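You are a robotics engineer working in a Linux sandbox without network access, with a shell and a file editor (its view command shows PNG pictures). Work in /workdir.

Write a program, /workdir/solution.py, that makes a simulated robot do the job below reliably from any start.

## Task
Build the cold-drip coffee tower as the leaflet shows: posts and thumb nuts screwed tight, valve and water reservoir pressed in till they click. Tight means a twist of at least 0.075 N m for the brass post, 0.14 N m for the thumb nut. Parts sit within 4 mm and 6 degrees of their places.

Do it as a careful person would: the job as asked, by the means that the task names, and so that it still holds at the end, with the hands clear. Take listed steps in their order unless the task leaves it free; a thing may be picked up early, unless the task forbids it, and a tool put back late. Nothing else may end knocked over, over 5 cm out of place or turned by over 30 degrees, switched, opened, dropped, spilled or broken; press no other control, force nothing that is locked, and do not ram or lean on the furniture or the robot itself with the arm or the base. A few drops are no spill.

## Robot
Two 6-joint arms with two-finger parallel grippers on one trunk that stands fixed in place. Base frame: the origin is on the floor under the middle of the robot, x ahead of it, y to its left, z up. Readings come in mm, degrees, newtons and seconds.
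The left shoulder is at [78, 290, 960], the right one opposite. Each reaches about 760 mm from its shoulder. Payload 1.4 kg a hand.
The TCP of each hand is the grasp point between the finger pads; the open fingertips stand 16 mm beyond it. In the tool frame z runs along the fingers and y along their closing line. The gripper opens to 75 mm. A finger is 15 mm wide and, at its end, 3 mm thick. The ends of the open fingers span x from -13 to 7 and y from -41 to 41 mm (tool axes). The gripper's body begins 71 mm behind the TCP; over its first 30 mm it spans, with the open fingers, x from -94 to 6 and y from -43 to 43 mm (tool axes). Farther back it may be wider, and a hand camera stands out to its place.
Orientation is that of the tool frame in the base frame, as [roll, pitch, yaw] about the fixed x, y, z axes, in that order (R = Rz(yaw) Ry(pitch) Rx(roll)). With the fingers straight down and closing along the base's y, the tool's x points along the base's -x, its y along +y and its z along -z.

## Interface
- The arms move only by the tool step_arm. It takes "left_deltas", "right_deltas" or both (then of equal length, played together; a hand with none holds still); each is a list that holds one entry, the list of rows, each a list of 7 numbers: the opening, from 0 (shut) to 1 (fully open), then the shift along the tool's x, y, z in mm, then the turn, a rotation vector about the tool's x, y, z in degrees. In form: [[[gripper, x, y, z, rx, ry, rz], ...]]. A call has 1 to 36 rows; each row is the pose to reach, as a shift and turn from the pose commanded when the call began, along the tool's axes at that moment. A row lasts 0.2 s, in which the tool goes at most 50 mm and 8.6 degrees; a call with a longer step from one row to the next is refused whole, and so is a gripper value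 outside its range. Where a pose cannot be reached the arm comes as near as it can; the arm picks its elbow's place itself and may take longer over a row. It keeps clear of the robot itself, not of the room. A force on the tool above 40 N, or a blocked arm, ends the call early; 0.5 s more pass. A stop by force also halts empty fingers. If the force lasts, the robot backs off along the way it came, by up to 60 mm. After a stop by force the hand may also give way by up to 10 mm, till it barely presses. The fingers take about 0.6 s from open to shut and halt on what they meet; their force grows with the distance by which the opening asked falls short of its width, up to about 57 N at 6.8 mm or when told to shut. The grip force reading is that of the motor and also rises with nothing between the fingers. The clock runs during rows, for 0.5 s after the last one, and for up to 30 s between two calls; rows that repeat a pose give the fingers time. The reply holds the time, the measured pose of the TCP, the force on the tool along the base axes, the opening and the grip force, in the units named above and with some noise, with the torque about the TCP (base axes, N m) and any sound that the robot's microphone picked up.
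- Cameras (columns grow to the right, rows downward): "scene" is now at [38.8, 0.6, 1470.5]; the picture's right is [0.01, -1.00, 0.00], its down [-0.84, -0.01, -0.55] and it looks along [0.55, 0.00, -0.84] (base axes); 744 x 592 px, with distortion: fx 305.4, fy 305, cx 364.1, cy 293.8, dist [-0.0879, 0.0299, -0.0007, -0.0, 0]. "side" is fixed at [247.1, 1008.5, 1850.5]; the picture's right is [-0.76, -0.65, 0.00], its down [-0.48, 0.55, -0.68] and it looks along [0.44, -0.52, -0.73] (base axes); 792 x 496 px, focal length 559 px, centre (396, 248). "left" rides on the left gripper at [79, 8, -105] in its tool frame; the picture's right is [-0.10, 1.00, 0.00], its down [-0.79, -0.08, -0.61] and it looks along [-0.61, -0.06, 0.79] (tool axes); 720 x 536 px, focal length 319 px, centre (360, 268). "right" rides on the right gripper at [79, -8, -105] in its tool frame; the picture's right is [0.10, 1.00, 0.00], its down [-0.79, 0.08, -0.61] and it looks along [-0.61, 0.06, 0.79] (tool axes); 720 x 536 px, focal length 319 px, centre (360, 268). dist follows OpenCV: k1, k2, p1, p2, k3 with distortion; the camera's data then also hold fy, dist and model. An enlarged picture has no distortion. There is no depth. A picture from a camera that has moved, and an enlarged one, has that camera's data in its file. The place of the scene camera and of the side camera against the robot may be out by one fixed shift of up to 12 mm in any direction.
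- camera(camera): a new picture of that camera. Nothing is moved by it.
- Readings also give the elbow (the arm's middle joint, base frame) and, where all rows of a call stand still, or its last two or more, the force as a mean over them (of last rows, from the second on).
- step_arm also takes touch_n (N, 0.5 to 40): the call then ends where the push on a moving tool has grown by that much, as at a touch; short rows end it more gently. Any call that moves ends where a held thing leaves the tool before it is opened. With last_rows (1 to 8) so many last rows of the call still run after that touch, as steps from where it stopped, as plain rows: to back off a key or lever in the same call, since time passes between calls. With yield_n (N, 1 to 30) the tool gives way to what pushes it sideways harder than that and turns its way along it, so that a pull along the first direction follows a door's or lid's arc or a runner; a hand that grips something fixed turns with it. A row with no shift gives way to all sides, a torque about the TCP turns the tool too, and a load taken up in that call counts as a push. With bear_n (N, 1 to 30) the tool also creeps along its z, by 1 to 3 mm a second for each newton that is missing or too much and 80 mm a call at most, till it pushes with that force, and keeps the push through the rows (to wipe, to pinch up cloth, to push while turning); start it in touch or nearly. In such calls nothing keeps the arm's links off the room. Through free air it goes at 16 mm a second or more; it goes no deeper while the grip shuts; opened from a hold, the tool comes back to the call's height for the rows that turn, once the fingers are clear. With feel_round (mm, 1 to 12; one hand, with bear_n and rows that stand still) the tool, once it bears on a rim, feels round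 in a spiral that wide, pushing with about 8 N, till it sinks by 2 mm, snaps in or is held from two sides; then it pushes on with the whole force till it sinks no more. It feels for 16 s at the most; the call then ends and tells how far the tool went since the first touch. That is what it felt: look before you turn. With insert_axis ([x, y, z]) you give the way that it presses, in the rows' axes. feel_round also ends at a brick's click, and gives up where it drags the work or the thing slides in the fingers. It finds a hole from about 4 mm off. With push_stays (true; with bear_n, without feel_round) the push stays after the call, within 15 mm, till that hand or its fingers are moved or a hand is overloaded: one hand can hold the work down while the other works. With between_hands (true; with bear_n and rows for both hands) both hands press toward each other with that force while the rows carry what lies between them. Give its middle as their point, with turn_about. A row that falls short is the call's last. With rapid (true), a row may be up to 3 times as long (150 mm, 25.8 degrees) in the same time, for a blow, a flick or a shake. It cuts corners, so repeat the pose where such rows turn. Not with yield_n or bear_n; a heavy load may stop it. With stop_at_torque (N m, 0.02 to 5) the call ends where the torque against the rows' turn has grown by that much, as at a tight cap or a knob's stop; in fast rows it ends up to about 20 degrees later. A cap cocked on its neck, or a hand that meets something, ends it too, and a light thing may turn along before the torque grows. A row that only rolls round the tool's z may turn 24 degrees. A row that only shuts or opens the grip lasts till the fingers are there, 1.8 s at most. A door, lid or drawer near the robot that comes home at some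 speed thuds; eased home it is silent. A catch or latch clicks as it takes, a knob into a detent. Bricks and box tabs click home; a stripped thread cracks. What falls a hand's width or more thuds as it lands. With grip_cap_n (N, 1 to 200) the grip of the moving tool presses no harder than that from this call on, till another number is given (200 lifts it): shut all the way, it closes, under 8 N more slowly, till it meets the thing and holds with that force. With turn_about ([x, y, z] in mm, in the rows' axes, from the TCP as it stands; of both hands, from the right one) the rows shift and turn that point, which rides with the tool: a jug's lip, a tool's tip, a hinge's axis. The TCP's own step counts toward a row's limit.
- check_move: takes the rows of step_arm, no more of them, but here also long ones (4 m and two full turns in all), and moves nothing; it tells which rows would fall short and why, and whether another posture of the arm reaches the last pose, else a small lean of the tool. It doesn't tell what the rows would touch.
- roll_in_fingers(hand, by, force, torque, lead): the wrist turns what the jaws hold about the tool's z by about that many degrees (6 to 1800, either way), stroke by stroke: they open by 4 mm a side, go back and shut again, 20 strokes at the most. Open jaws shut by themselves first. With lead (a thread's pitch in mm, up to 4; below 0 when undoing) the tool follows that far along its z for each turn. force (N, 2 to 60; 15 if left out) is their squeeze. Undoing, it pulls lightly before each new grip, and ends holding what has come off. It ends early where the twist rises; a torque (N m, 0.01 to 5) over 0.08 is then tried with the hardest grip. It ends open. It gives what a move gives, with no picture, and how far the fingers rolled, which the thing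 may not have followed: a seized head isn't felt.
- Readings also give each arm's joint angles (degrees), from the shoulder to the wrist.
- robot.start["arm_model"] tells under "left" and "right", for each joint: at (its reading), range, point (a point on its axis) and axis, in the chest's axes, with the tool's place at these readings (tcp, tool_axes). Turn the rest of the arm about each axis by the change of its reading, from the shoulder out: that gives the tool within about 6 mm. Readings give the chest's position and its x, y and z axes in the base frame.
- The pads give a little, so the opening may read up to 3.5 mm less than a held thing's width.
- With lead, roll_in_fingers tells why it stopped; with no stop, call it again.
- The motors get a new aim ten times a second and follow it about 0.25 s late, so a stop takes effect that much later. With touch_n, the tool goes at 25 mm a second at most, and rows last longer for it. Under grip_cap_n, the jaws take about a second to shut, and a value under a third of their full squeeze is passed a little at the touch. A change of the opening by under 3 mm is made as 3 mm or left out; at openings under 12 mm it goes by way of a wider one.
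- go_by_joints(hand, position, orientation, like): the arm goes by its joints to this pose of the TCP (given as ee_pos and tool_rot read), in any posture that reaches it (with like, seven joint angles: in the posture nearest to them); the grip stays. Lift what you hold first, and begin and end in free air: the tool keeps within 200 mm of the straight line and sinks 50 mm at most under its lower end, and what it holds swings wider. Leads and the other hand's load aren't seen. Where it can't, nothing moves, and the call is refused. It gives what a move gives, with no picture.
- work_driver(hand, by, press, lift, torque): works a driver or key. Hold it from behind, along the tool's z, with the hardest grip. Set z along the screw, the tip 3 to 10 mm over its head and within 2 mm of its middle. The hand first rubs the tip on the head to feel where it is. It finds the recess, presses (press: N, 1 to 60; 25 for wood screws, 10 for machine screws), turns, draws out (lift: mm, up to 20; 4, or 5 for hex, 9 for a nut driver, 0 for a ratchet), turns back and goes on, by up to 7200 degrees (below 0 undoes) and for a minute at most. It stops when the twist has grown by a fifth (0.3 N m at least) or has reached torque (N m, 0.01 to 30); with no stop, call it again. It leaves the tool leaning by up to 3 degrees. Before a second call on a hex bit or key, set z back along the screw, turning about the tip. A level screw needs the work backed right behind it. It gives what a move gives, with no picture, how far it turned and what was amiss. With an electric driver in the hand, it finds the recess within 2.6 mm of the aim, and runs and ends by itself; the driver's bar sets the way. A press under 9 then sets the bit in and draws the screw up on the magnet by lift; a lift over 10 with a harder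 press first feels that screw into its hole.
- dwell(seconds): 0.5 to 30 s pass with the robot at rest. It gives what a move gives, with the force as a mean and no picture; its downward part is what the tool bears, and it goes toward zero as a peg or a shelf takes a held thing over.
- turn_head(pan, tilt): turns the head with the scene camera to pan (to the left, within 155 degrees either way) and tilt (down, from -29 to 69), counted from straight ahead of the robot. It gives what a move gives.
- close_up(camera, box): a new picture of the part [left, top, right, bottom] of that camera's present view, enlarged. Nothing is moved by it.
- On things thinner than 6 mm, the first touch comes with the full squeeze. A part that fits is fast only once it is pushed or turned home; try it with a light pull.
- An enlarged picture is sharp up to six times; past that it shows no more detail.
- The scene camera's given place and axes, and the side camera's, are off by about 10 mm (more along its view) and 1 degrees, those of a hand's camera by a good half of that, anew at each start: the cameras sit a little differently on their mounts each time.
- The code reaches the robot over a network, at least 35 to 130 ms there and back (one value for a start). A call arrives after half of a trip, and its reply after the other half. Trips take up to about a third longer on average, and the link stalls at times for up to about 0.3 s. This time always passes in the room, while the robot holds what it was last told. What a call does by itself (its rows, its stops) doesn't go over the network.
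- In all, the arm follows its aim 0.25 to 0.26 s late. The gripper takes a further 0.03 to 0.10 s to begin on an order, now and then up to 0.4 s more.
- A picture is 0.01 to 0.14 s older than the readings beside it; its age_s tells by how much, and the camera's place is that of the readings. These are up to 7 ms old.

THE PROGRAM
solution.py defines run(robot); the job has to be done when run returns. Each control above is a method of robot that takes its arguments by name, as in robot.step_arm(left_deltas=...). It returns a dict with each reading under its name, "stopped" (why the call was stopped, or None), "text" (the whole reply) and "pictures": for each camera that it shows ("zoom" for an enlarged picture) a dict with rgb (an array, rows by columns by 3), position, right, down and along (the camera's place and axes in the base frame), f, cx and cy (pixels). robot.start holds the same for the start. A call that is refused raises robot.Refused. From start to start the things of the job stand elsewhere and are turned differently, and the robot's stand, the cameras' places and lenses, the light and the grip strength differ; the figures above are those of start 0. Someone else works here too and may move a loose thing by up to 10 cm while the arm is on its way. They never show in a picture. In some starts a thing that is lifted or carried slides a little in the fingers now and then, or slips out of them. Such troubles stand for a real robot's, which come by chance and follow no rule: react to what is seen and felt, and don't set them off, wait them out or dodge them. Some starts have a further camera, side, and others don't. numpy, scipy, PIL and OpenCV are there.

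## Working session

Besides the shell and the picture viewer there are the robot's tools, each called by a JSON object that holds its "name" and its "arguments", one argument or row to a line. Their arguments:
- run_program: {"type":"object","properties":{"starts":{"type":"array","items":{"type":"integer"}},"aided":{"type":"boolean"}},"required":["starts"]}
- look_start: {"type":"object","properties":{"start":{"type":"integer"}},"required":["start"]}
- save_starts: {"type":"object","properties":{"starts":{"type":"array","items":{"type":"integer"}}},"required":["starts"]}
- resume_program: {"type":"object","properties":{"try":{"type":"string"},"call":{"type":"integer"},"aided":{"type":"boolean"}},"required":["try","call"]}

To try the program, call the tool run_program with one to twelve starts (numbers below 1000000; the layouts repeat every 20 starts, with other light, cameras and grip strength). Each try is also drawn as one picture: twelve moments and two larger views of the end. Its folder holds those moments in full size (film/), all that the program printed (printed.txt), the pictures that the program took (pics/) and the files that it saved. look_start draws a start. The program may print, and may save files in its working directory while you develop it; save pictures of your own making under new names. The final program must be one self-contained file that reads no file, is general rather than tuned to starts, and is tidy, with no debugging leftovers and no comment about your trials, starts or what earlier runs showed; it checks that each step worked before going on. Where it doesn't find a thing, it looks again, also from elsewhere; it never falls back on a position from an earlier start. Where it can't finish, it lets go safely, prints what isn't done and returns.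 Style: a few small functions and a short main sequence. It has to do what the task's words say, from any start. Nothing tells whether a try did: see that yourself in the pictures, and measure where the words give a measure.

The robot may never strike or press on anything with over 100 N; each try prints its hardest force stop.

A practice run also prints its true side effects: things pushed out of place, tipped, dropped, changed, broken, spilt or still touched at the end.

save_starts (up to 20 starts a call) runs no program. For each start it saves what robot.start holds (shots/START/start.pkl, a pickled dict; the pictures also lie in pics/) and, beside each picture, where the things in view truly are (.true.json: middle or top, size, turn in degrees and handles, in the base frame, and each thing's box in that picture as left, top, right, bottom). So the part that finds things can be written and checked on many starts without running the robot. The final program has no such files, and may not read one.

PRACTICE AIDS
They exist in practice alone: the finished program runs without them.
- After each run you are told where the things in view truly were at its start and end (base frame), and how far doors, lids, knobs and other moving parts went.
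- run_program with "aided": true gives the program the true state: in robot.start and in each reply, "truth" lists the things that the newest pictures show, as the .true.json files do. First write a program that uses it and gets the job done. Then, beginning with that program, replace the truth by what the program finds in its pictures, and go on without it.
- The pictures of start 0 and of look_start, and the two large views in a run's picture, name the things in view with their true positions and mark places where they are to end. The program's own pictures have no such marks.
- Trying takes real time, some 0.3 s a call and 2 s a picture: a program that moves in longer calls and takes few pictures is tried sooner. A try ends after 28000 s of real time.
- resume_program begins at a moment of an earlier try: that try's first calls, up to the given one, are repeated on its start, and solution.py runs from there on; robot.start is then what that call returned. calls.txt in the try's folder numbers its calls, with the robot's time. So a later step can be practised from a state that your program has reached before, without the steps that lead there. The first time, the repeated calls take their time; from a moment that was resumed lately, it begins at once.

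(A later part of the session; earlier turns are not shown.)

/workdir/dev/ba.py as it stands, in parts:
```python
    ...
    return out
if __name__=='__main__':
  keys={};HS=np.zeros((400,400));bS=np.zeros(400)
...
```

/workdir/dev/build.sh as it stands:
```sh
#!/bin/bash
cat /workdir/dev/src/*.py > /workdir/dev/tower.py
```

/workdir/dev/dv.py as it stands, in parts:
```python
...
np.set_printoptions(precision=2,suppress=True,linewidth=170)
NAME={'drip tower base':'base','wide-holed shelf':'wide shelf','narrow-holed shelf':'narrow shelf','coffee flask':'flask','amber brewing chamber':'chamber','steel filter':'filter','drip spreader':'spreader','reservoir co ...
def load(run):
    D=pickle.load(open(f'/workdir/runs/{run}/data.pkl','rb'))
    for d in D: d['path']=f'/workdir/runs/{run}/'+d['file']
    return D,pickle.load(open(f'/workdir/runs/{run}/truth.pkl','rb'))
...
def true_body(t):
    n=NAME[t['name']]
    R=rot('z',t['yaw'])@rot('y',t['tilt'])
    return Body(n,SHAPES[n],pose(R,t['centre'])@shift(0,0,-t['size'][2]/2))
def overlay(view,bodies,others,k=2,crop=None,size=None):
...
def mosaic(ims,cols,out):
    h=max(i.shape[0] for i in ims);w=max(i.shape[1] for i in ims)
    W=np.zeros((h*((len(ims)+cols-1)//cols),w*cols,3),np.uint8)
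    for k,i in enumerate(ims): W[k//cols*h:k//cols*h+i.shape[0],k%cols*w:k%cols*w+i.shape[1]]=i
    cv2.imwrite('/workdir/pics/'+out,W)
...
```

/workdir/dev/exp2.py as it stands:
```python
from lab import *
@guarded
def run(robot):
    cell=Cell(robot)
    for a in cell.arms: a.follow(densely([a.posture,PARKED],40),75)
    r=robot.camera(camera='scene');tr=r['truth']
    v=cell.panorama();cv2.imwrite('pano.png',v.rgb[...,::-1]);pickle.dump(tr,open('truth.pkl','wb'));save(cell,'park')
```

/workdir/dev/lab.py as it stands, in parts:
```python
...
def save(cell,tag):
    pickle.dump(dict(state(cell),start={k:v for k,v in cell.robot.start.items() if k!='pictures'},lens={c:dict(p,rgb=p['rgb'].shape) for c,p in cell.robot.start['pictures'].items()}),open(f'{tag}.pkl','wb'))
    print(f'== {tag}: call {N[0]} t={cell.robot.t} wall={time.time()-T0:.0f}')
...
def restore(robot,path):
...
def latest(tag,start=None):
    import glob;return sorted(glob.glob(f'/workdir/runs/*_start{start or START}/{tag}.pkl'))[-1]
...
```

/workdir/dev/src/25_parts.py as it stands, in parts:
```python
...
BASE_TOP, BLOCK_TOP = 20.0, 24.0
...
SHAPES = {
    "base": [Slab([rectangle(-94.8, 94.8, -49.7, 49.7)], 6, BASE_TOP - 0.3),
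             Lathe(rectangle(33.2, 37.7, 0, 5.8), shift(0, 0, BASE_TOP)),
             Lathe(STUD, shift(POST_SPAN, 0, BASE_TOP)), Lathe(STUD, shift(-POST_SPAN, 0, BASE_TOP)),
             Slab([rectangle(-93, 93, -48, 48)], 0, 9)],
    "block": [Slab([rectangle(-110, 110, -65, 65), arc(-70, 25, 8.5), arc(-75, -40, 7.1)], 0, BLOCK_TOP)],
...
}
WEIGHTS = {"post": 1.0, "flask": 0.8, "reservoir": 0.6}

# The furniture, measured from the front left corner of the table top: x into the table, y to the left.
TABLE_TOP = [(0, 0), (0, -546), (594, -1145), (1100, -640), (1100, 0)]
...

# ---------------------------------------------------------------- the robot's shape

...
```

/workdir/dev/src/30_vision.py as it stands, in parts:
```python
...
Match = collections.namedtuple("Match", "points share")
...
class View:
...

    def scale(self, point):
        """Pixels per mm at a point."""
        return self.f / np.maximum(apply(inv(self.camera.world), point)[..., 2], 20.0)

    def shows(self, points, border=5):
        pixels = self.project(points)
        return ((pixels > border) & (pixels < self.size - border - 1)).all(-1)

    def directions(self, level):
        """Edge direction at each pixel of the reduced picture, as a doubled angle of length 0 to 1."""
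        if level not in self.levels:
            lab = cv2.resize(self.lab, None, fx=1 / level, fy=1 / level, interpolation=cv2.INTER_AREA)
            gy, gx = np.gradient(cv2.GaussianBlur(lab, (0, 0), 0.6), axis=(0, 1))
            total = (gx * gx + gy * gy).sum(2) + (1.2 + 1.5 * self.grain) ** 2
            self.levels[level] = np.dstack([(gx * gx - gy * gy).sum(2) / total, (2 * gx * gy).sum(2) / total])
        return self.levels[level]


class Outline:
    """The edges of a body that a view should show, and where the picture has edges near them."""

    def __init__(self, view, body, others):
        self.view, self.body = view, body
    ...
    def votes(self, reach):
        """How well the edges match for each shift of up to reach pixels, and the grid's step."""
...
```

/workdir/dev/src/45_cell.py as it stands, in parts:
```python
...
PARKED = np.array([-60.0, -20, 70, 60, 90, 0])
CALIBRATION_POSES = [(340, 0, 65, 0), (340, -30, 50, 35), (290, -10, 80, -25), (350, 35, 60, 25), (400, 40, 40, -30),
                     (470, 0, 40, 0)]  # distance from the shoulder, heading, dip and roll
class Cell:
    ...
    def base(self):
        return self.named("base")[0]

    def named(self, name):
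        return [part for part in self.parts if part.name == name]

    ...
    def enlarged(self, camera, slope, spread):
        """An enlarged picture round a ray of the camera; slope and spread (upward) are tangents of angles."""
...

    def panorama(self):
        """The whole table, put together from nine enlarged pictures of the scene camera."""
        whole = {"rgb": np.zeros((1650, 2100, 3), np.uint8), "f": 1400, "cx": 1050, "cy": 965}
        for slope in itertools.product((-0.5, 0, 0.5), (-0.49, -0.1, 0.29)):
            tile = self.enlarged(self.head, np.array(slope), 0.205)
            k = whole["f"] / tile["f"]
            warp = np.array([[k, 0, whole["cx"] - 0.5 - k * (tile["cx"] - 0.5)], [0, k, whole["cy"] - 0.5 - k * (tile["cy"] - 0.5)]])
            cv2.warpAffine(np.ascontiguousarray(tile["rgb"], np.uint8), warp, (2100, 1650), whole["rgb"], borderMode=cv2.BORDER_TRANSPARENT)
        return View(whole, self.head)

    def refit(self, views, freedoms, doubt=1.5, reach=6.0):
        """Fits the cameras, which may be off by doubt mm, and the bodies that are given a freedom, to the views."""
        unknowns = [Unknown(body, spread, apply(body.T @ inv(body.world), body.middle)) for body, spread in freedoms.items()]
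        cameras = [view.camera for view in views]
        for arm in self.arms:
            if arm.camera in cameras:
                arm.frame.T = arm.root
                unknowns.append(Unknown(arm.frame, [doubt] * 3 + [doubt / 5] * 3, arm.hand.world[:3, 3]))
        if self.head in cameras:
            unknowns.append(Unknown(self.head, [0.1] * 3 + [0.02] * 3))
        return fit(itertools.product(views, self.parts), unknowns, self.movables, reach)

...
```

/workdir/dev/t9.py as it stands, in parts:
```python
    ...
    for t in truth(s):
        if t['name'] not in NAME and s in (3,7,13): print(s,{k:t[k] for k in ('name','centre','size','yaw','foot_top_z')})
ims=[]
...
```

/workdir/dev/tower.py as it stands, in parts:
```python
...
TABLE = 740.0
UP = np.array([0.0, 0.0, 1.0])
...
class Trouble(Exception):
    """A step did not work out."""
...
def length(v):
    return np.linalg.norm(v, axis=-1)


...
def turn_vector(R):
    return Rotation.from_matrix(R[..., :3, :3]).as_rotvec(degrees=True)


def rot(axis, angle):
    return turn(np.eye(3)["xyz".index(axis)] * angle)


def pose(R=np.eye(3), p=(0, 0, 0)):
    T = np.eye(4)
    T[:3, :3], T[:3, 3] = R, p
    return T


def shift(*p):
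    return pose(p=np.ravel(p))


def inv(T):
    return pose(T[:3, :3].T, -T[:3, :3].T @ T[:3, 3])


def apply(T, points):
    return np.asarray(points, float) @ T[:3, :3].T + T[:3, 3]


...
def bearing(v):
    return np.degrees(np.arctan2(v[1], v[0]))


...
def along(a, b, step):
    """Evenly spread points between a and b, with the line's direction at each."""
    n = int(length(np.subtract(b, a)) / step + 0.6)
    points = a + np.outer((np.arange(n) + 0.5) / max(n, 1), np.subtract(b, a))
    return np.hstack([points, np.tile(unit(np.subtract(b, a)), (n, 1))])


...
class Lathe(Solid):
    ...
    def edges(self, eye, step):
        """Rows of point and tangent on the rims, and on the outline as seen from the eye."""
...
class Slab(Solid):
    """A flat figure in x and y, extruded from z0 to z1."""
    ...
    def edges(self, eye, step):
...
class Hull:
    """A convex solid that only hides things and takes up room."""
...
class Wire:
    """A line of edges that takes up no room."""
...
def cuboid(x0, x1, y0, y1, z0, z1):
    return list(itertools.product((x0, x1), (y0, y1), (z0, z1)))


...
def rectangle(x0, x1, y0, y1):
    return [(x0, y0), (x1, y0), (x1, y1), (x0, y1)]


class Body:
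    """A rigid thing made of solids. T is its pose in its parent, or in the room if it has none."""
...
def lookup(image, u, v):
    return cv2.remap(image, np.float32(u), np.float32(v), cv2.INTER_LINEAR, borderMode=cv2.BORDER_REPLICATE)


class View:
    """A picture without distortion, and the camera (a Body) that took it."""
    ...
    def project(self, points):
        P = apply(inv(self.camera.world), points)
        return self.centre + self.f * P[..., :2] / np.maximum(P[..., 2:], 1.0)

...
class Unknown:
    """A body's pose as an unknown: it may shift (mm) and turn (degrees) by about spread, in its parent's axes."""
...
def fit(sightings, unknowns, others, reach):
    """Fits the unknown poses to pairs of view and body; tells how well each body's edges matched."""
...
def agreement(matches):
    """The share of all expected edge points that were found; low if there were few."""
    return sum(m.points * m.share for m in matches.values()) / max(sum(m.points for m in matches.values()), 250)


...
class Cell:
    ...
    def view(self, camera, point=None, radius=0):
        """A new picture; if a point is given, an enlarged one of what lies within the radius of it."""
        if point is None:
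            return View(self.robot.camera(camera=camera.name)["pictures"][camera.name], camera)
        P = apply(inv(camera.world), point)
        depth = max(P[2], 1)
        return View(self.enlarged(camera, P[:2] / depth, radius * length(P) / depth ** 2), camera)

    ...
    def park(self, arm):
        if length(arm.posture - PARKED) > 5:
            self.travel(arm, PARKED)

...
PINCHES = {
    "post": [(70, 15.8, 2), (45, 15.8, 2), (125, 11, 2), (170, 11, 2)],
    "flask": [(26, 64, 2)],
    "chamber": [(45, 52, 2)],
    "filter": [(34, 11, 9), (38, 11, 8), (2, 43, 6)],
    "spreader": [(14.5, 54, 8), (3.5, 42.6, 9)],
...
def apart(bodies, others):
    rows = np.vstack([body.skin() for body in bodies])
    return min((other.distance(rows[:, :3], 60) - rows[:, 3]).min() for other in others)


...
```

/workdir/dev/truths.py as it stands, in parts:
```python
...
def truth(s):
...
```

View /workdir/pics/a.jpg

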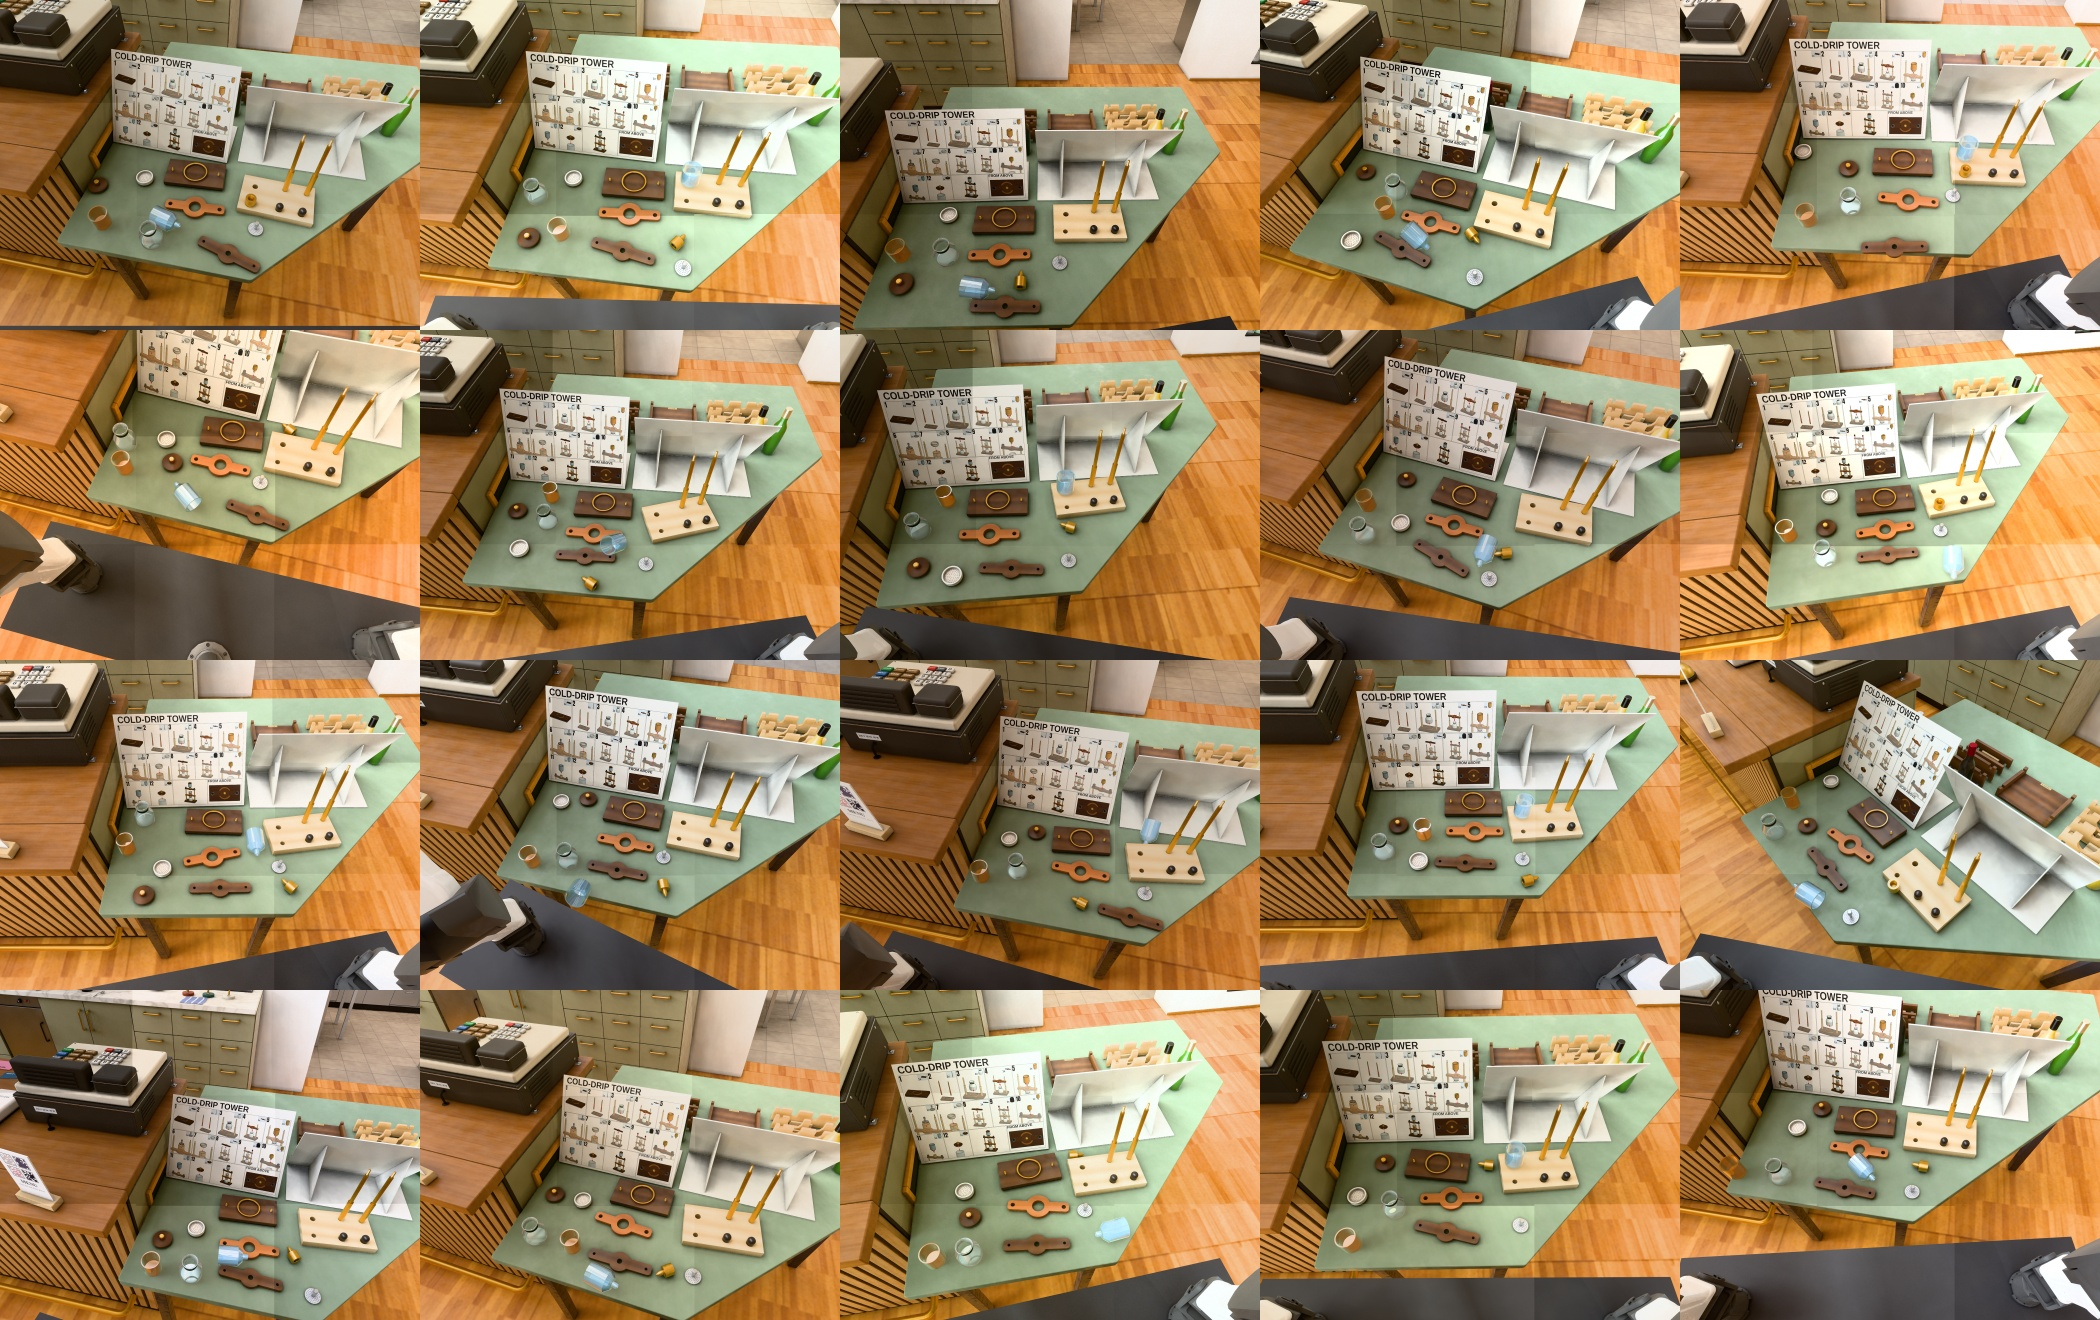

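```bash
cd /workdir/dev; export OMP_NUM_THREADS=1 OPENBLAS_NUM_THREADS=1; cat >> lab.py <<'E'
def pano(s):
    d=os.path.dirname(latest('park',s));cell=restore(None,d+'/park.pkl')
    v=View(dict(rgb=cv2.imread(d+'/pano.png')[...,::-1],f=1400,cx=1050,cy=965),cell.head)
    tr=pickle.load(open(d+'/truth.pkl','rb'))
    return cell,v,tr
E
python - <<'E'
from lab import *
ims=[]
for s,n in [(22,'r'),(23,'r'),(26,'r'),(28,'r'),(31,'r'),(32,'r'),(34,'r'),(35,'r'),(36,'r'),(39,'r'),(25,'v'),(37,'v'),(34,'v'),(23,'v'),(27,'v')]:
    cell,v,tr=pano(s);t=[t for t in tr+truth(s-20) if NAME.get(t['name'],' ')[0]==n][0]
    print(s,t['centre'],t['yaw'],t['tilt'],t['foot_top_z'])
    c=v.project(np.array(t['centre']));im=cv2.getRectSubPix(v.rgb[...,::-1].copy(),(300,280),tuple(c));cv2.putText(im,str(s),(5,25),0,.8,(0,0,255),2);ims.append(im)
mosaic(ims,5,'a.jpg')
E
```

```text
22 [347.0, 122.0, 768.0] 163.0 90 [727.0, 809.0]
23 [414.0, 40.0, 771.0] 170.0 53 [713.0, 829.0]
26 [462.0, -29.0, 771.0] -136.0 53 [720.0, 822.0]
28 [372.0, 18.0, 769.0] -103.0 90 [732.0, 806.0]
31 [238.0, 291.0, 770.0] 171.0 55 [717.0, 824.0]
32 [693.0, -144.0, 771.0] 49.0 53 [713.0, 830.0]
34 [331.0, 276.0, 769.0] 157.0 90 [740.0, 798.0]
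35 [462.0, 59.0, 768.0] -169.0 90 [727.0, 809.0]
36 [321.0, 108.0, 769.0] 158.0 90 [740.0, 798.0]
39 [410.0, 38.0, 768.0] -51.0 90 [732.0, 804.0]
25 [645.0, -85.0, 756.0] 55.0 90 [740.0, 772.0]
37 [595.0, -225.0, 756.0] -97.0 90 [740.0, 772.0]
34 [389.0, 48.0, 765.0] 126.0 4 [740.0, 791.0]
23 [389.0, -115.0, 756.0] -156.0 90 [740.0, 772.0]
27 [501.0, 19.0, 756.0] -12.0 90 [737.0, 775.0]
```

View /workdir/pics/a.jpg

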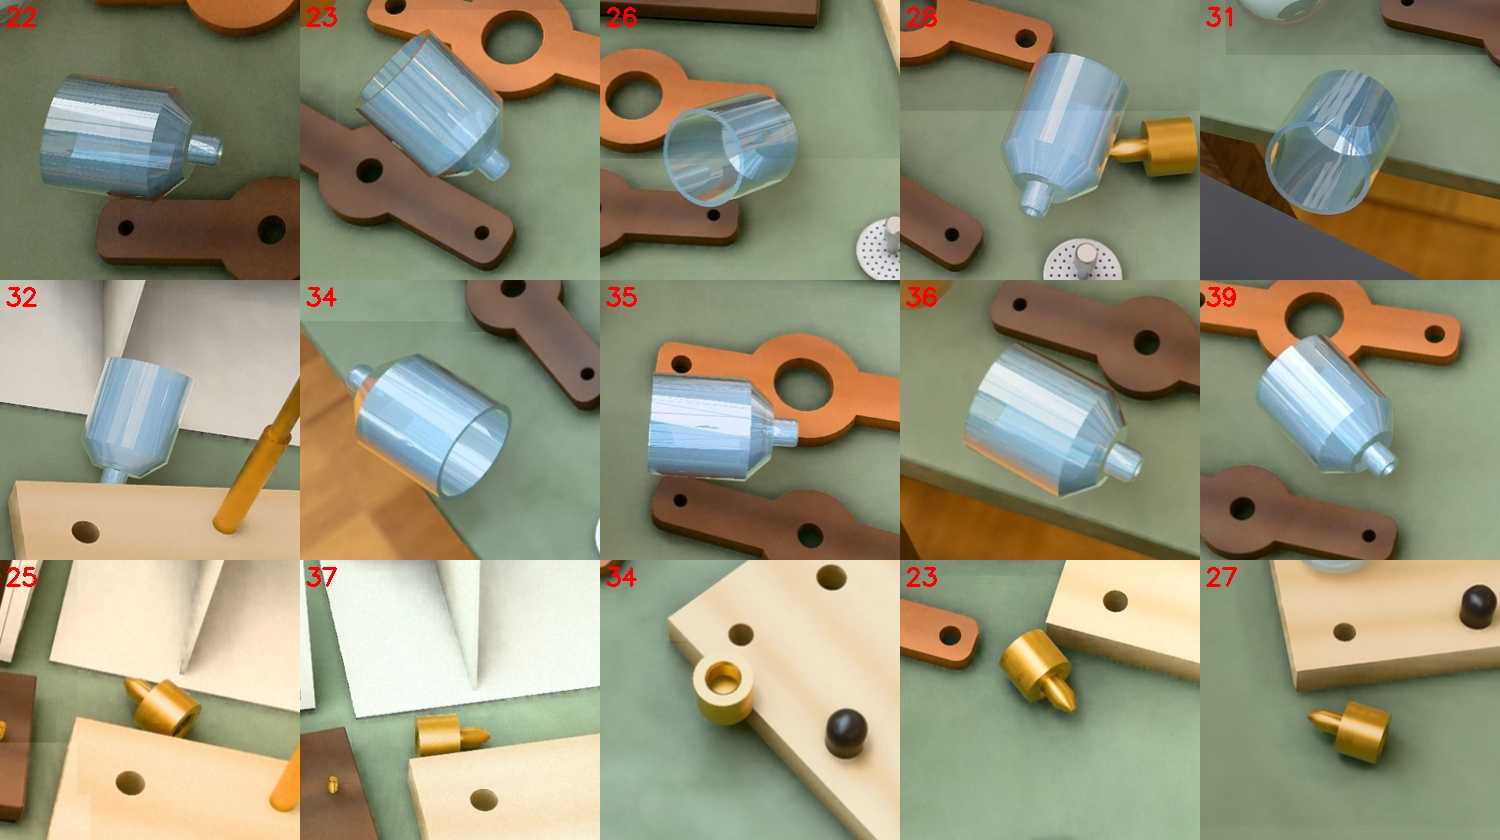

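```bash
cd /workdir; ls runs | tail -3; tail -8 dev/lab.py; cat solution.py
```

```text
022_start37
022_start38
022_start39
    t=time.process_time();plan=_plan(cell,p,*a)
    note('PLAN',p.name,'%.1fs'%(time.process_time()-t),plan and [(r.arm.name,round(r.cost),r.grip.width,round(r.grip.tool[2,3]),round(angle_between(r.grip.tool[:3,2],UP)-90)) for r in plan]);return plan
tower.plan_grips=plan_grips
def pano(s):
    d=os.path.dirname(latest('park',s));cell=restore(None,d+'/park.pkl')
    v=View(dict(rgb=cv2.imread(d+'/pano.png')[...,::-1],f=1400,cx=1050,cy=965),cell.head)
    tr=pickle.load(open(d+'/truth.pkl','rb'))
    return cell,v,tr
import sys
sys.path.insert(0,'/workdir/dev')
from exp2 import run
```

```bash
cd /workdir/dev; export OMP_NUM_THREADS=1 OPENBLAS_NUM_THREADS=1; cat > t30.py <<'E'
from lab import *
def alltruth(s,tr):
    out=list(tr)
    for t in truth(s%20):
        if not any(o['name']==t['name'] and length(np.subtract(o['centre'],t['centre']))<20 for o in out if 'centre' in o and 'centre' in t): out.append(t)
    return out
def find_table(view):
    step=4;x,y=np.mgrid[-100:1300:step,-1100:1100:step]
    px=view.project(np.dstack([x,y,TABLE+0*x]));red=np.clip(lookup(view.lab,px[...,0],px[...,1])[...,1],-8,8)
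    rim=np.vstack([along(a,b,step) for a,b in zip(RIM,RIM[1:])]);best=(-np.inf,)
    for yaw in np.arange(-60,60,1.5):
        t=np.zeros((220,300),np.float32)
        for off in (-14,-10,-6,-2,2,6,10,14):
            P=(rim[:,:3]+off*np.cross(rim[:,3:],UP)+[0,350,0])@rot('z',yaw).T
            np.add.at(t,tuple(np.round(P[:,:2]/step+[110,150]).astype(int).clip(0,[219,299]).T),np.sign(off))
        sc=cv2.matchTemplate(cv2.copyMakeBorder(red,60,0,0,0,0),t,cv2.TM_CCORR);i,j=np.unravel_index(sc.argmax(),sc.shape)
        if sc.max()>best[0]: best=(sc.max(),pose(rot('z',yaw),(x[i+50,0],y[0,j+150],TABLE))@shift(0,350,0))
    return best
RIM=np.array([(100,0,0),(0,0,0),(0,-546,0),(300,-848,0)],float)
if __name__=='__main__':
  out={}
  for s in range(20,40):
    cell,v,tr=pano(s);tr=alltruth(s,tr)
    B=[true_body(t) for t in tr if t['name'] in NAME and t['tilt']==0]
    given=cell.head.T.copy()
    m=fit(itertools.product([v],B),[Unknown(cell.head,[10,10,10,1,1,1])],B,40)
    m=fit(itertools.product([v],B),[Unknown(cell.head,[10,10,10,1,1,1])]+[Unknown(b,[.3,.3,.3,.05,.05,.3],b.middle) for b in B],B,3)
    sc,T=find_table(v);tb=Body('t',[Wire(RIM)],T.copy());mm=fit([(v,tb)],[Unknown(tb,[10,10,0,0,0,2],tb.middle)],B,10)
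    print(s,'%.2f'%agreement(m),(cell.head.T-given)[:3,3].round(),'table %.2f'%mm[tb].share,(tb.T-T)[:2,3].round(),*[f"{t['name'][:4]}{apply(inv(tb.T),t['centre'])[:2].round()}{t['yaw']-bearing(tb.T[:,0]):.0f}" for t in tr if t['name'] in('leaflet','menu stand','drip tower base')])
    out[s]=(cell.head.T,tb.T)
  pickle.dump(out,open('truecams.pkl','wb'))
  print({t['name']:(t.get('size'),apply(inv(out[s][1]),t['centre']).round()) for s in range(20,40) for t in truth(s-20) if t['name'] not in NAME and 'key' not in t['name'] and 'centre' in t})
E
time python t30.py
```

```text
20 0.79 [ 12.  -6. -15.] table 0.80 [11.  3.] drip[ 308. -329.]-87
21 0.79 [ 5. -0. 11.] table 0.80 [-0. -5.] drip[ 303. -363.]-89 menu[ 96. 218.]-99
22 0.80 [-12.   1.  10.] table 0.88 [2. 0.] drip[ 323. -354.]-90 menu[104. 217.]-98
23 0.78 [ 4. -4. -2.] table 0.81 [-1. -2.] drip[ 321. -351.]-90 leaf[ 502. -663.]90
24 0.76 [-4.  4.  4.] table 0.57 [ 5. -3.] drip[ 300. -358.]-89
25 0.79 [ 1. -4. 14.] table 0.81 [ 4. -1.] drip[ 312. -362.]-84 menu[ 97. 218.]-98
26 0.77 [-13.   6.  27.] table 0.81 [ 1. -4.] drip[ 311. -367.]-89 menu[ 96. 218.]-98
27 0.77 [ 3. -2.  7.] table 0.36 [-3.  2.] drip[ 320. -321.]-94 menu[111. 215.]-99 leaf[ 504. -218.]-91
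28 0.79 [-1.  4.  9.] table 0.36 [ 4. -5.] drip[ 302. -348.]-94 menu[ 89. 217.]-98
29 0.77 [-0.  3. 10.] table 0.79 [1. 2.] drip[ 317. -367.]-91 menu[105. 211.]-98
30 0.78 [-11.   7.  14.] table 0.45 [4. 2.] drip[ 337. -330.]-93 menu[110. 215.]-98
31 0.80 [ -1. -11.  27.] table 0.80 [-1. -3.] drip[ 324. -354.]-90 menu[106. 217.]-98
32 0.81 [-7. -3. 18.] table 0.44 [1. 1.] drip[ 316. -336.]-84 menu[111. 215.]-98
33 0.77 [-1.  0. 10.] table 0.43 [-1.  2.] drip[ 337. -364.]-91 menu[111. 215.]-99
34 0.76 [  7. -13. -14.] table 0.83 [0. 2.] drip[ 330. -322.]-91 leaf[ 497. -666.]90
35 0.80 [ 3. -1. 15.] table 0.45 [-3.  3.] drip[ 327. -335.]-87 menu[111. 215.]-98
36 0.78 [ 5. -3. -7.] table 0.80 [ 6. -1.] drip[ 326. -350.]-90 menu[ 96. 218.]-98
37 0.81 [ 5. -7.  5.] table 0.80 [4. 7.] drip[ 332. -359.]-87 menu[104. 212.]-98
38 0.76 [ -3. -14.   6.] table 0.33 [ 2. -2.] drip[ 313. -307.]-98 menu[106. 224.]-98 leaf[ 514. -211.]-90
39 0.77 [-8. -7. 21.] table 0.87 [0. 4.] drip[ 314. -351.]-87
{'leaflet': ([420.0, 193.0, 265.0], array([ 514., -211.,  133.])), 'menu stand': ([118.0, 36.0, 172.0], array([111., 215., 266.]))}
real	0m31.319s
user	0m30.271s
sys	0m1.272s
```

```bash
cd /workdir/dev; export OMP_NUM_THREADS=1 OPENBLAS_NUM_THREADS=1; cat > t31.py <<'E'
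from t30 import *
C=pickle.load(open('truecams.pkl','rb'))
def hull_edges(P):
    h=ConvexHull(P);E=[]
    for i,(s,nb) in enumerate(zip(h.simplices,h.neighbors)):
        for k,j in enumerate(nb):
            if j>i and np.abs(h.equations[i]-h.equations[j])[:3].max()>.02: E.append(np.array(P)[np.delete(s,k)])
    return E
ims=[]
for s in (26,35):
    cell,v,tr=pano(s);cell.head.T,T=C[s]
    m=[t for t in alltruth(s,tr) if t['name']=='menu stand'][0];T=pose(T[:3,:3],(*m['centre'][:2],TABLE))@shift(-96,-218,0)
    im=v.rgb[...,::-1].copy()
    for P in [[(x, y, z) for x, y in TABLE_TOP for z in (0, -25)],cuboid(27, 1200, -3, 600, 150, 180),cuboid(400, 900, 55, 550, 180, 420),cuboid(55, 115, 150, 285, 180, 355),
      [(x + dx, y, z) for x, y in ((386, -7), (401, -430)) for dx, z in ((0, 0), (139, 265), (200, 0))],[(x + dx, y, z) for x, y in ((392, -459), (398, -880)) for dx, z in ((0, 0), (50, 265), (190, 0))]]:
        for e in hull_edges(P):
            a,b=v.project(apply(T,e)).round().astype(int);cv2.line(im,tuple(a),tuple(b),(255,0,0),1,cv2.LINE_AA)
    cv2.imwrite(f'/workdir/pics/o{s}.jpg',im[150:1450,:1750] if s==26 else cv2.resize(im,None,fx=.6,fy=.6))
E
python t31.py
```

```text
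(no output)
```

View /workdir/pics/o26.jpg

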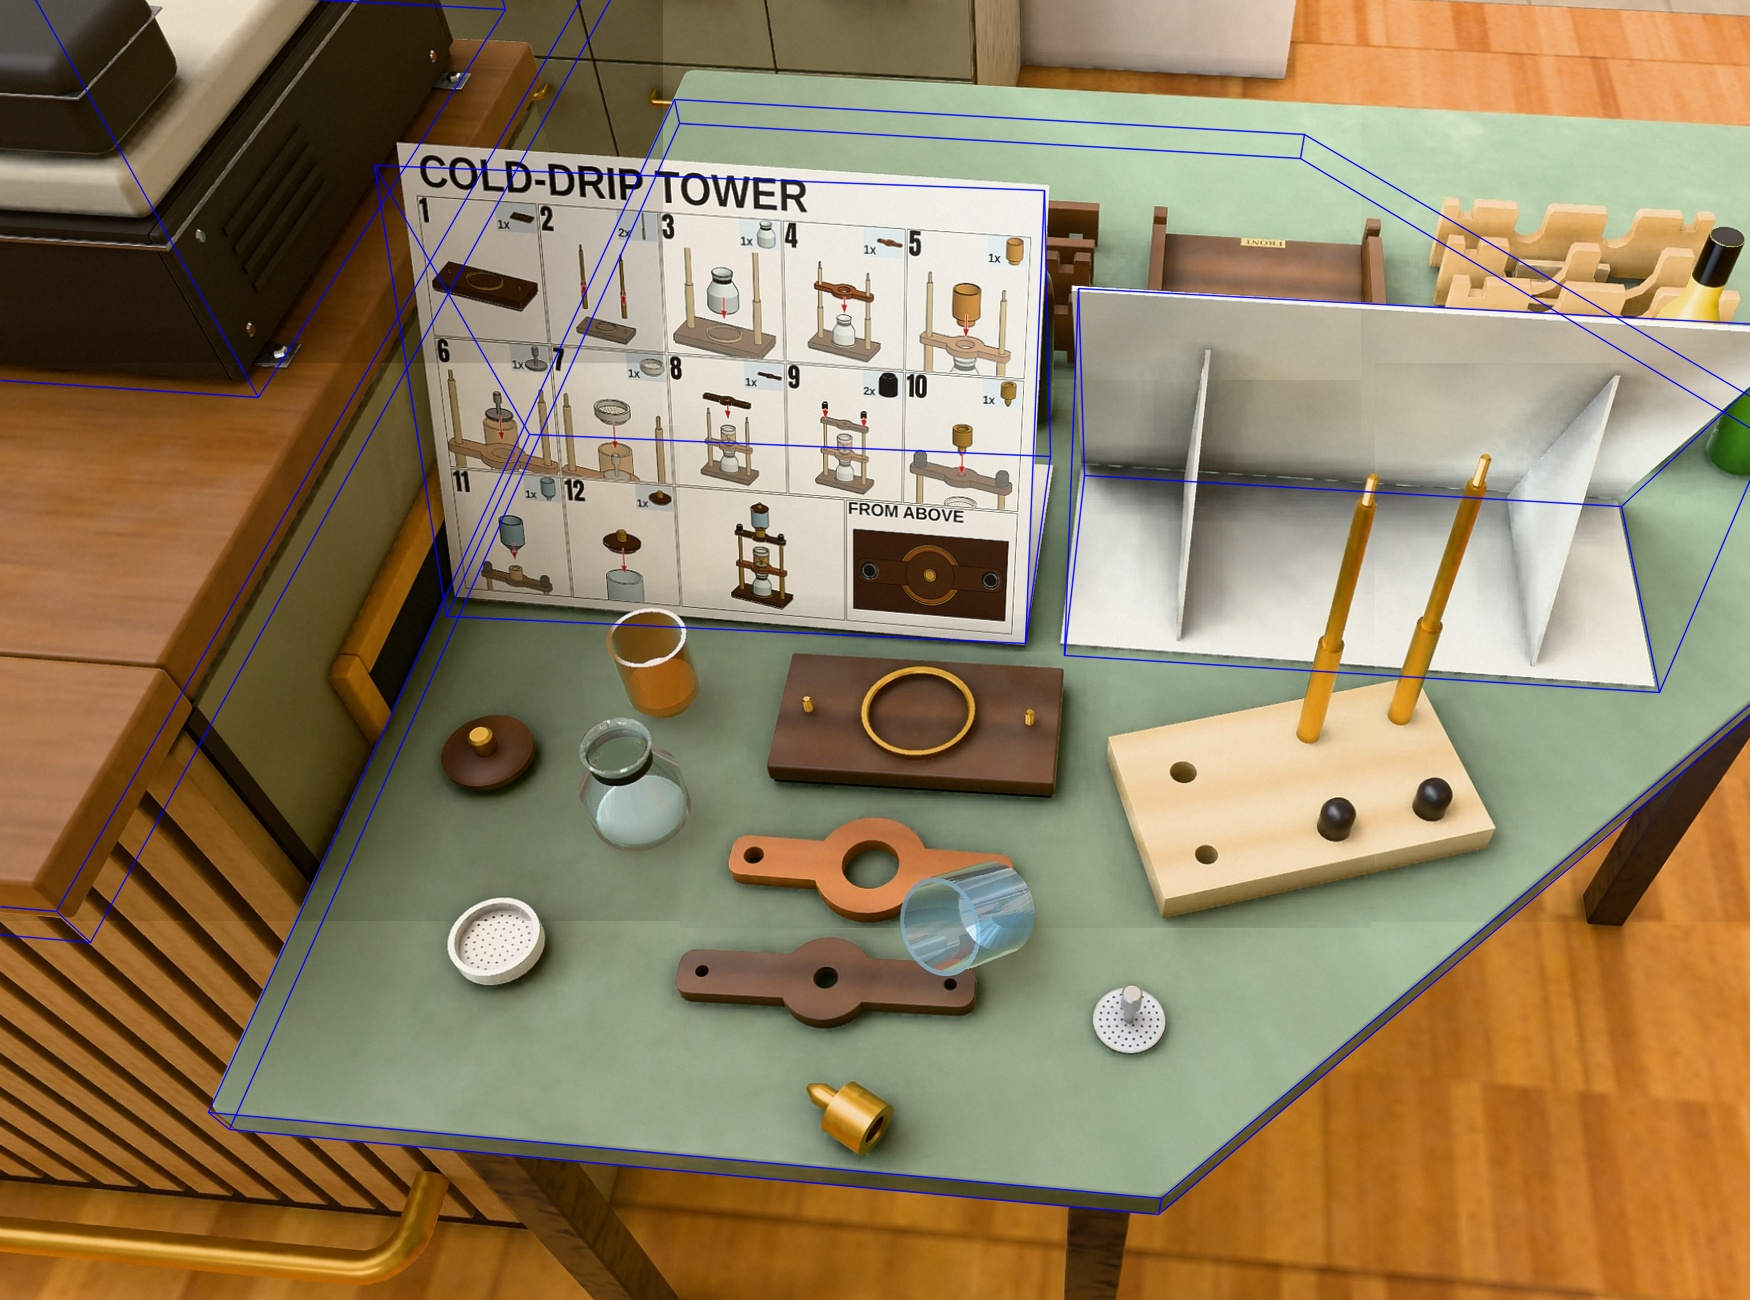

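```bash
cd /workdir/dev; export OMP_NUM_THREADS=1 OPENBLAS_NUM_THREADS=1; python - <<'E'
p='src/25_parts.py';s=open(p).read()
a=s.index('# The furniture, measured');b=s.index('# ---------------------------------------------------------------- the robot')
s=s[:a]+'''PEGS = {"post": [(20, 35, BLOCK_TOP), (85, 35, BLOCK_TOP)], "nut": [(10, -40, BLOCK_TOP), (75, -40, BLOCK_TOP)],
        "valve": [(-75, -40, 2)], "reservoir": [(-70, 25, 9.5)]}  # where the block has room for parts

# The furniture, measured from the front left corner of the table top: x into the table, y to the left.
TABLE_RIM = np.array([(300, 0, 0), (0, 0, 0), (0, -546, 0), (300, -848, 0.0)])
SHEET, BRACE = pose(rot("y", -62), (-94, 0, 1)), [(-94, 0), (88, 0), (25, 225)]
FURNITURE = {
    "table": [Hull([(x, y, z) for x, y in ((0, 0), (0, -546), (594, -1145), (1160, -1145), (1160, 0)) for z in (0, -25)])],
    "counter": [Hull(cuboid(27, 1200, 0, 600, 148, 180)), Hull(cuboid(60, 1200, 12, 600, -300, 150)),
                Hull(cuboid(400, 900, 55, 550, 180, 420)), Hull(cuboid(65, 130, 150, 285, 180, 355))],
    "leaflet": [Slab([rectangle(0, 297, -210, 210)], 0, 2, SHEET), Slab([rectangle(-94, 96, -210, 210)], 0, 2)]
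    + [Slab([BRACE], y - 1, y + 1, pose(rot("x", 90))) for y in (-126, 126)],
}
LEAFLETS = [shift(500, -215, 0), pose(rot("z", 180), (495, -664, 0))]  # where to look for them


'''+s[b:]
s=s.replace('"reservoir": 0.6}\n\nPEGS','"reservoir": 0.6}\nPEGS')
open(p,'w').write(s)

p='src/30_vision.py';s=open(p).read()
s=s.replace('''    def scale(self, point):''','''    def point_at(self, pixel, height):
        """The point at this height that a pixel shows."""
        C = self.camera.world
        ray = C[:3, :3] @ np.r_[(pixel - self.centre) / self.f, 1]
        return C[:3, 3] + ray * (height - C[2, 3]) / min(ray[2], -0.05)

    def scale(self, point):''')
open(p,'w').write(s)

p='src/45_cell.py';s=open(p).read()
a=s.index('    def panorama(self');b=s.index('    def refit(')
s=s[:a]+'''    def panorama(self, points, f=1400):
        """A view of all the points, put together from enlarged pictures of the scene camera."""
        P = apply(inv(self.head.world), points)
        slopes = np.clip(P[:, :2] / np.maximum(P[:, 2:], 1), (-0.9, -0.7), (0.9, 0.7))
        middle, counts = (slopes.min(0) + slopes.max(0)) / 2, np.ceil((np.ptp(slopes, axis=0) + 0.15) / TILE).astype(int)
        corner, size = middle - counts * TILE / 2, (f * counts * TILE).astype(int)
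        rgb = np.zeros((*size[::-1], 3), np.uint8)
        for index in np.ndindex(*counts):
            tile = self.enlarged(self.head, corner + np.add(index, 0.5) * TILE, 0.205)
            k = f / tile["f"]
            warp = np.c_[k * np.eye(2), -f * corner - 0.5 - k * (np.array([tile["cx"], tile["cy"]]) - 0.5)]
            cv2.warpAffine(np.ascontiguousarray(tile["rgb"], np.uint8), warp, size, rgb, borderMode=cv2.BORDER_TRANSPARENT)
        return View({"rgb": rgb, "f": f, "cx": -f * corner[0], "cy": -f * corner[1]}, self.head)

'''+s[b:]
s=s.replace('''CALIBRATION_POSES =''','''TILE = np.array([0.5, 0.39])  # width and height of a panorama's pictures, as tangents
CALIBRATION_POSES =''')
open(p,'w').write(s)
E
cat > src/60_survey.py <<'E'
# ---------------------------------------------------------------- finding things

ON_TABLE, LOOSE = np.array([8, 8, 0.1, 0.05, 0.05, 6]), np.array([8, 8, 1.5, 3, 3, 10])
SEEN = 0.5  # the share of its edges that a part shows when it is there


def find_table(view):
    """The table's pose, from where its green top ends in a picture as seen from above."""
    step, best = 4, (-np.inf, None)
    x, y = np.mgrid[-340:1300:step, -1100:1100:step]
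    redness = np.clip(lookup(view.lab, *view.project(np.dstack([x, y, TABLE + 0 * x])).transpose(2, 0, 1))[..., 1], -8, 8)
    rim = Wire(TABLE_RIM).edges(None, 2 * step)
    for yaw in np.arange(-60, 60, 1.5):
        T, template = pose(rot("z", yaw)) @ shift(0, 350, 0), np.zeros((240, 320), np.float32)
        for outside in range(-14, 15, step):
            cells = apply(T, rim[:, :3] + outside * np.cross(rim[:, 3:], UP))[:, :2] / step + (120.5, 160.5)
            np.add.at(template, tuple(cells.astype(int).clip(0, (239, 319)).T), np.sign(outside))
        _, score, _, (column, row) = cv2.minMaxLoc(cv2.matchTemplate(redness, template, cv2.TM_CCORR))
        best = max(best, (score, shift(x[row + 120, 0], y[0, column + 160], TABLE) @ T), key=lambda choice: choice[0])
    table = Body("table", [Wire(TABLE_RIM), Wire(TABLE_RIM[1:] - 25 * UP)], best[1])
    if fit([(view, table)], [Unknown(table, ON_TABLE, table.middle)], [], 20)[table].share < 0.3:
        raise Trouble("the table is not in sight")
    return table.T


def furnish(cell, view):
    room = find_table(view)
    cell.furniture[1:] = [Body(name, FURNITURE[name], room) for name in ("table", "counter")]
    for place in LEAFLETS:
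        leaflet = Body("leaflet", FURNITURE["leaflet"])
        if settle(view, leaflet, [room @ place @ pose(rot("z", yaw)) for yaw in range(-6, 7, 2)], [], 50).share < 0.3:
            leaflet.T = room @ place
        cell.furniture.append(leaflet)


def table_spots(cell):
    return apply(cell.furniture[1].T, [(x, y, 0) for x in range(25, 480, 90) for y in range(-45, -570 - x, -90)])


@functools.cache
def restings(name):
    """The poses in which a part can rest on a table: the upright ones, and all others."""
    if name not in PINCHES:
        return [pose(rot("z", yaw)) for yaw in range(-180, 180 if name == "block" else 0, 5)], []
    profile, poses = SHAPES[name][0].loops[0], []
    hull = ConvexHull(np.vstack([profile, profile * (-1, 1)]))
    for ends, (outward, upward, offset) in zip(hull.points[hull.simplices], hull.equations):
        if outward > -1e-6 and upward > -0.99 and length(ends[0] - ends[1]) > 15:
            T = pose(rot("y", np.degrees(np.arctan2(outward, -upward))), -offset * UP)
            T = shift(-apply(T, SHAPES[name][0].box.mean(0)) * (1, 1, 0)) @ T
            poses += [pose(rot("z", yaw)) @ T for yaw in range(0, 360, 360 if upward > 0.99 else 4 if name == "post" else 15)]
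    return [np.eye(4)], poses


def guesses(view, part, spots, poses, count=10):
    """The likeliest places of the part in these poses, each within 50 mm of one of the spots."""
    found = []
    for spot, T in itertools.product(spots[view.shows(spots, -50)], poses):
        part.T = shift(spot) @ T
        outline = Outline(view, part, [])
        if len(outline) > 30:
            scores, level = outline.votes(55 * view.scale(spot))
            _, score, _, best = cv2.minMaxLoc(scores)
            pixel = view.project(part.middle) + level * (np.array(best) - len(scores) // 2)
            found.append((score, shift(view.point_at(pixel, part.middle[2]) - part.middle) @ part.T))
    return [T for _, T in sorted(found, key=lambda guess: -guess[0])[:count]]


def settle(view, part, poses, others, reach=8):
    """Fits the part from each of the poses, leaves it in the best that is not inside another, and tells its Match."""
    best = Match(0, 0), part.T
    for part.T in poses:
        freedom = ON_TABLE if part.T[2, 2] > 0.99 and part.name != "valve" else LOOSE
        match = fit([(view, part)], [Unknown(part, freedom * max(reach / 15, 1), part.middle)], others, reach)[part]
        if match.points > 40 and match.share > best[0].share and (not others or apart([part], others) > -4):
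            best = match, part.T
    part.T = best[1]
    return best[0]


def locate(cell, view, name, spots):
    """Looks for one more part of this name, on the block and then near the spots, and adds it to the cell."""
    part = Body(name, SHAPES[name])
    pegs = [block.world @ shift(peg) for block in cell.named("block") for peg in PEGS.get(name, [])]
    match = settle(view, part, pegs, cell.movables, 5)
    for poses in restings(name):
        if match.share < SEEN + 0.12:
            match = settle(view, part, [part.T] * (match.points > 0) + guesses(view, part, spots, poses), cell.movables)
    print(name, round(match.share, 2), end="; ")
    if match.share > SEEN:
        cell.parts.append(part)
        view.erase(Outline(view, part, []).pixels)
        return part


def level_head(cell, view):
    """Corrects the scene camera's height and tilt, so that the parts have their true sizes on the table."""
    standing = [part for part in cell.parts if part.T[2, 2] > 0.999 and part.name not in ("valve", "reservoir")]
    unknowns = [Unknown(cell.head, [0, 0, 15, 1, 1, 0])] + [Unknown(part, [60, 60, 0.05, 0.02, 0.02, 6], part.middle) for part in standing]
    fit(itertools.product([view], standing), unknowns, cell.parts, 4)


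def missing(cell):
    return list((collections.Counter([*SHAPES, "post", "nut"]) - collections.Counter(part.name for part in cell.parts)).elements())


def survey(cell, view):
    """Finds the furniture and the parts in a panorama of the scene camera."""
    furnish(cell, view)
    for name in missing(cell):
        if locate(cell, view, name, table_spots(cell)) and len(cell.parts) in (3, 6):
            level_head(cell, view)
    level_head(cell, view)
    furnish(cell, view)


E
python - <<'E'
p='/workdir/dev/src/30_vision.py';s=open(p).read()
s=s.replace('''        return self.levels[level]
''','''        return self.levels[level]

    def erase(self, pixels):
        """Keeps the coarse search from using the edges at these pixels again."""
        for pixel in np.round((pixels + 0.5) / 4 - 0.5).astype(int):
            cv2.circle(self.directions(4), pixel, 1, (0, 0), -1)
''')
open(p,'w').write(s)
E
./build.sh; cat > t32.py <<'E'
from lab import *
from t30 import alltruth
C=pickle.load(open('truecams.pkl','rb'))
for s in map(int,sys.argv[1:]):
    cell,v,tr=pano(s);tr=alltruth(s,tr);t=time.time()
    survey(cell,v)
    G=C[s][0]@inv(cell.head.T)   # map -> true
    err=[(min(length(apply(G,p.middle)[:2]-t['centre'][:2]) for t in tr+[dict(name='parts block',centre=np.zeros(3))] if NAME.get(t['name'])==p.name),p.name) for p in cell.parts]
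    m=[apply(inv(G@cell.furniture[1].T),t['centre'])[:2].round() for t in tr if t['name']=='menu stand']
    print(f'\n{s} {time.time()-t:.0f}s missing',missing(cell),[(n,round(e,1)) for e,n in err if e>2.5],'dz %.1f'%(apply(G,cell.base.middle)-cell.base.middle)[2],'rot',turn_vector(G),'menu',*m,*[np.r_[(T:=inv(cell.furniture[1].T)@b.T)[:2,3],bearing(T[:,0])].round() for b in cell.furniture[3:]])
    cv2.imwrite(f'/workdir/pics/sv{s}.jpg',overlay(v,cell.parts+cell.furniture[3:],cell.parts,1))
    os.makedirs('cells',exist_ok=True)
    with contextlib.redirect_stdout(None): save(cell,f'cells/{s}')
E
python t32.py 20 & python t32.py 26 > /tmp/b.txt; wait; cat /tmp/b.txt
```

```text
base 0.69; block 0.73; wide shelf 0.83; narrow shelf 0.9; post 0.89; post 0.87; flask 0.75; chamber 0.8; filter 0.75; spreader 0.87; nut 0.68; nut 0.58; valve 0.71; reservoir 0.33; cover 0.77; 
20 71s missing ['reservoir'] [('valve', np.float64(2.7))] dz -1.6 rot [-0.12 -0.06  0.5 ] menu [ 503. -215.   -3.] [ 491. -665.  180.]
base 0.39; block 0.43; wide shelf 0.41; narrow shelf 0.49; post 0.74; post 0.74; flask 0.51; chamber 0.58; filter 0.74; spreader 0.84; nut 0.68; nut 0.68; valve 0.87; reservoir 0.36; cover 0.81; Traceback (most recent call last):
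  File "/workdir/dev/t32.py", line 10, in <module>
    print(f'\n{s} {time.time()-t:.0f}s missing',missing(cell),[(n,round(e,1)) for e,n in err if e>2.5],'dz %.1f'%(apply(G,cell.base.middle)-cell.base.middle)[2],'rot',turn_vector(G),'menu',*m,*[np.r_[(T:=inv(cell.furniture[1].T)@b.T)[:2,3],bearing(T[:,0])].round() for b in cell.furniture[3:]])
                                                                                                                          ^^^^^^^^^
  File "/workdir/dev/tower.py", line 887, in base
    return self.named("base")[0]
           ~~~~~~~~~~~~~~~~~~^^^
IndexError: list index out of range
```

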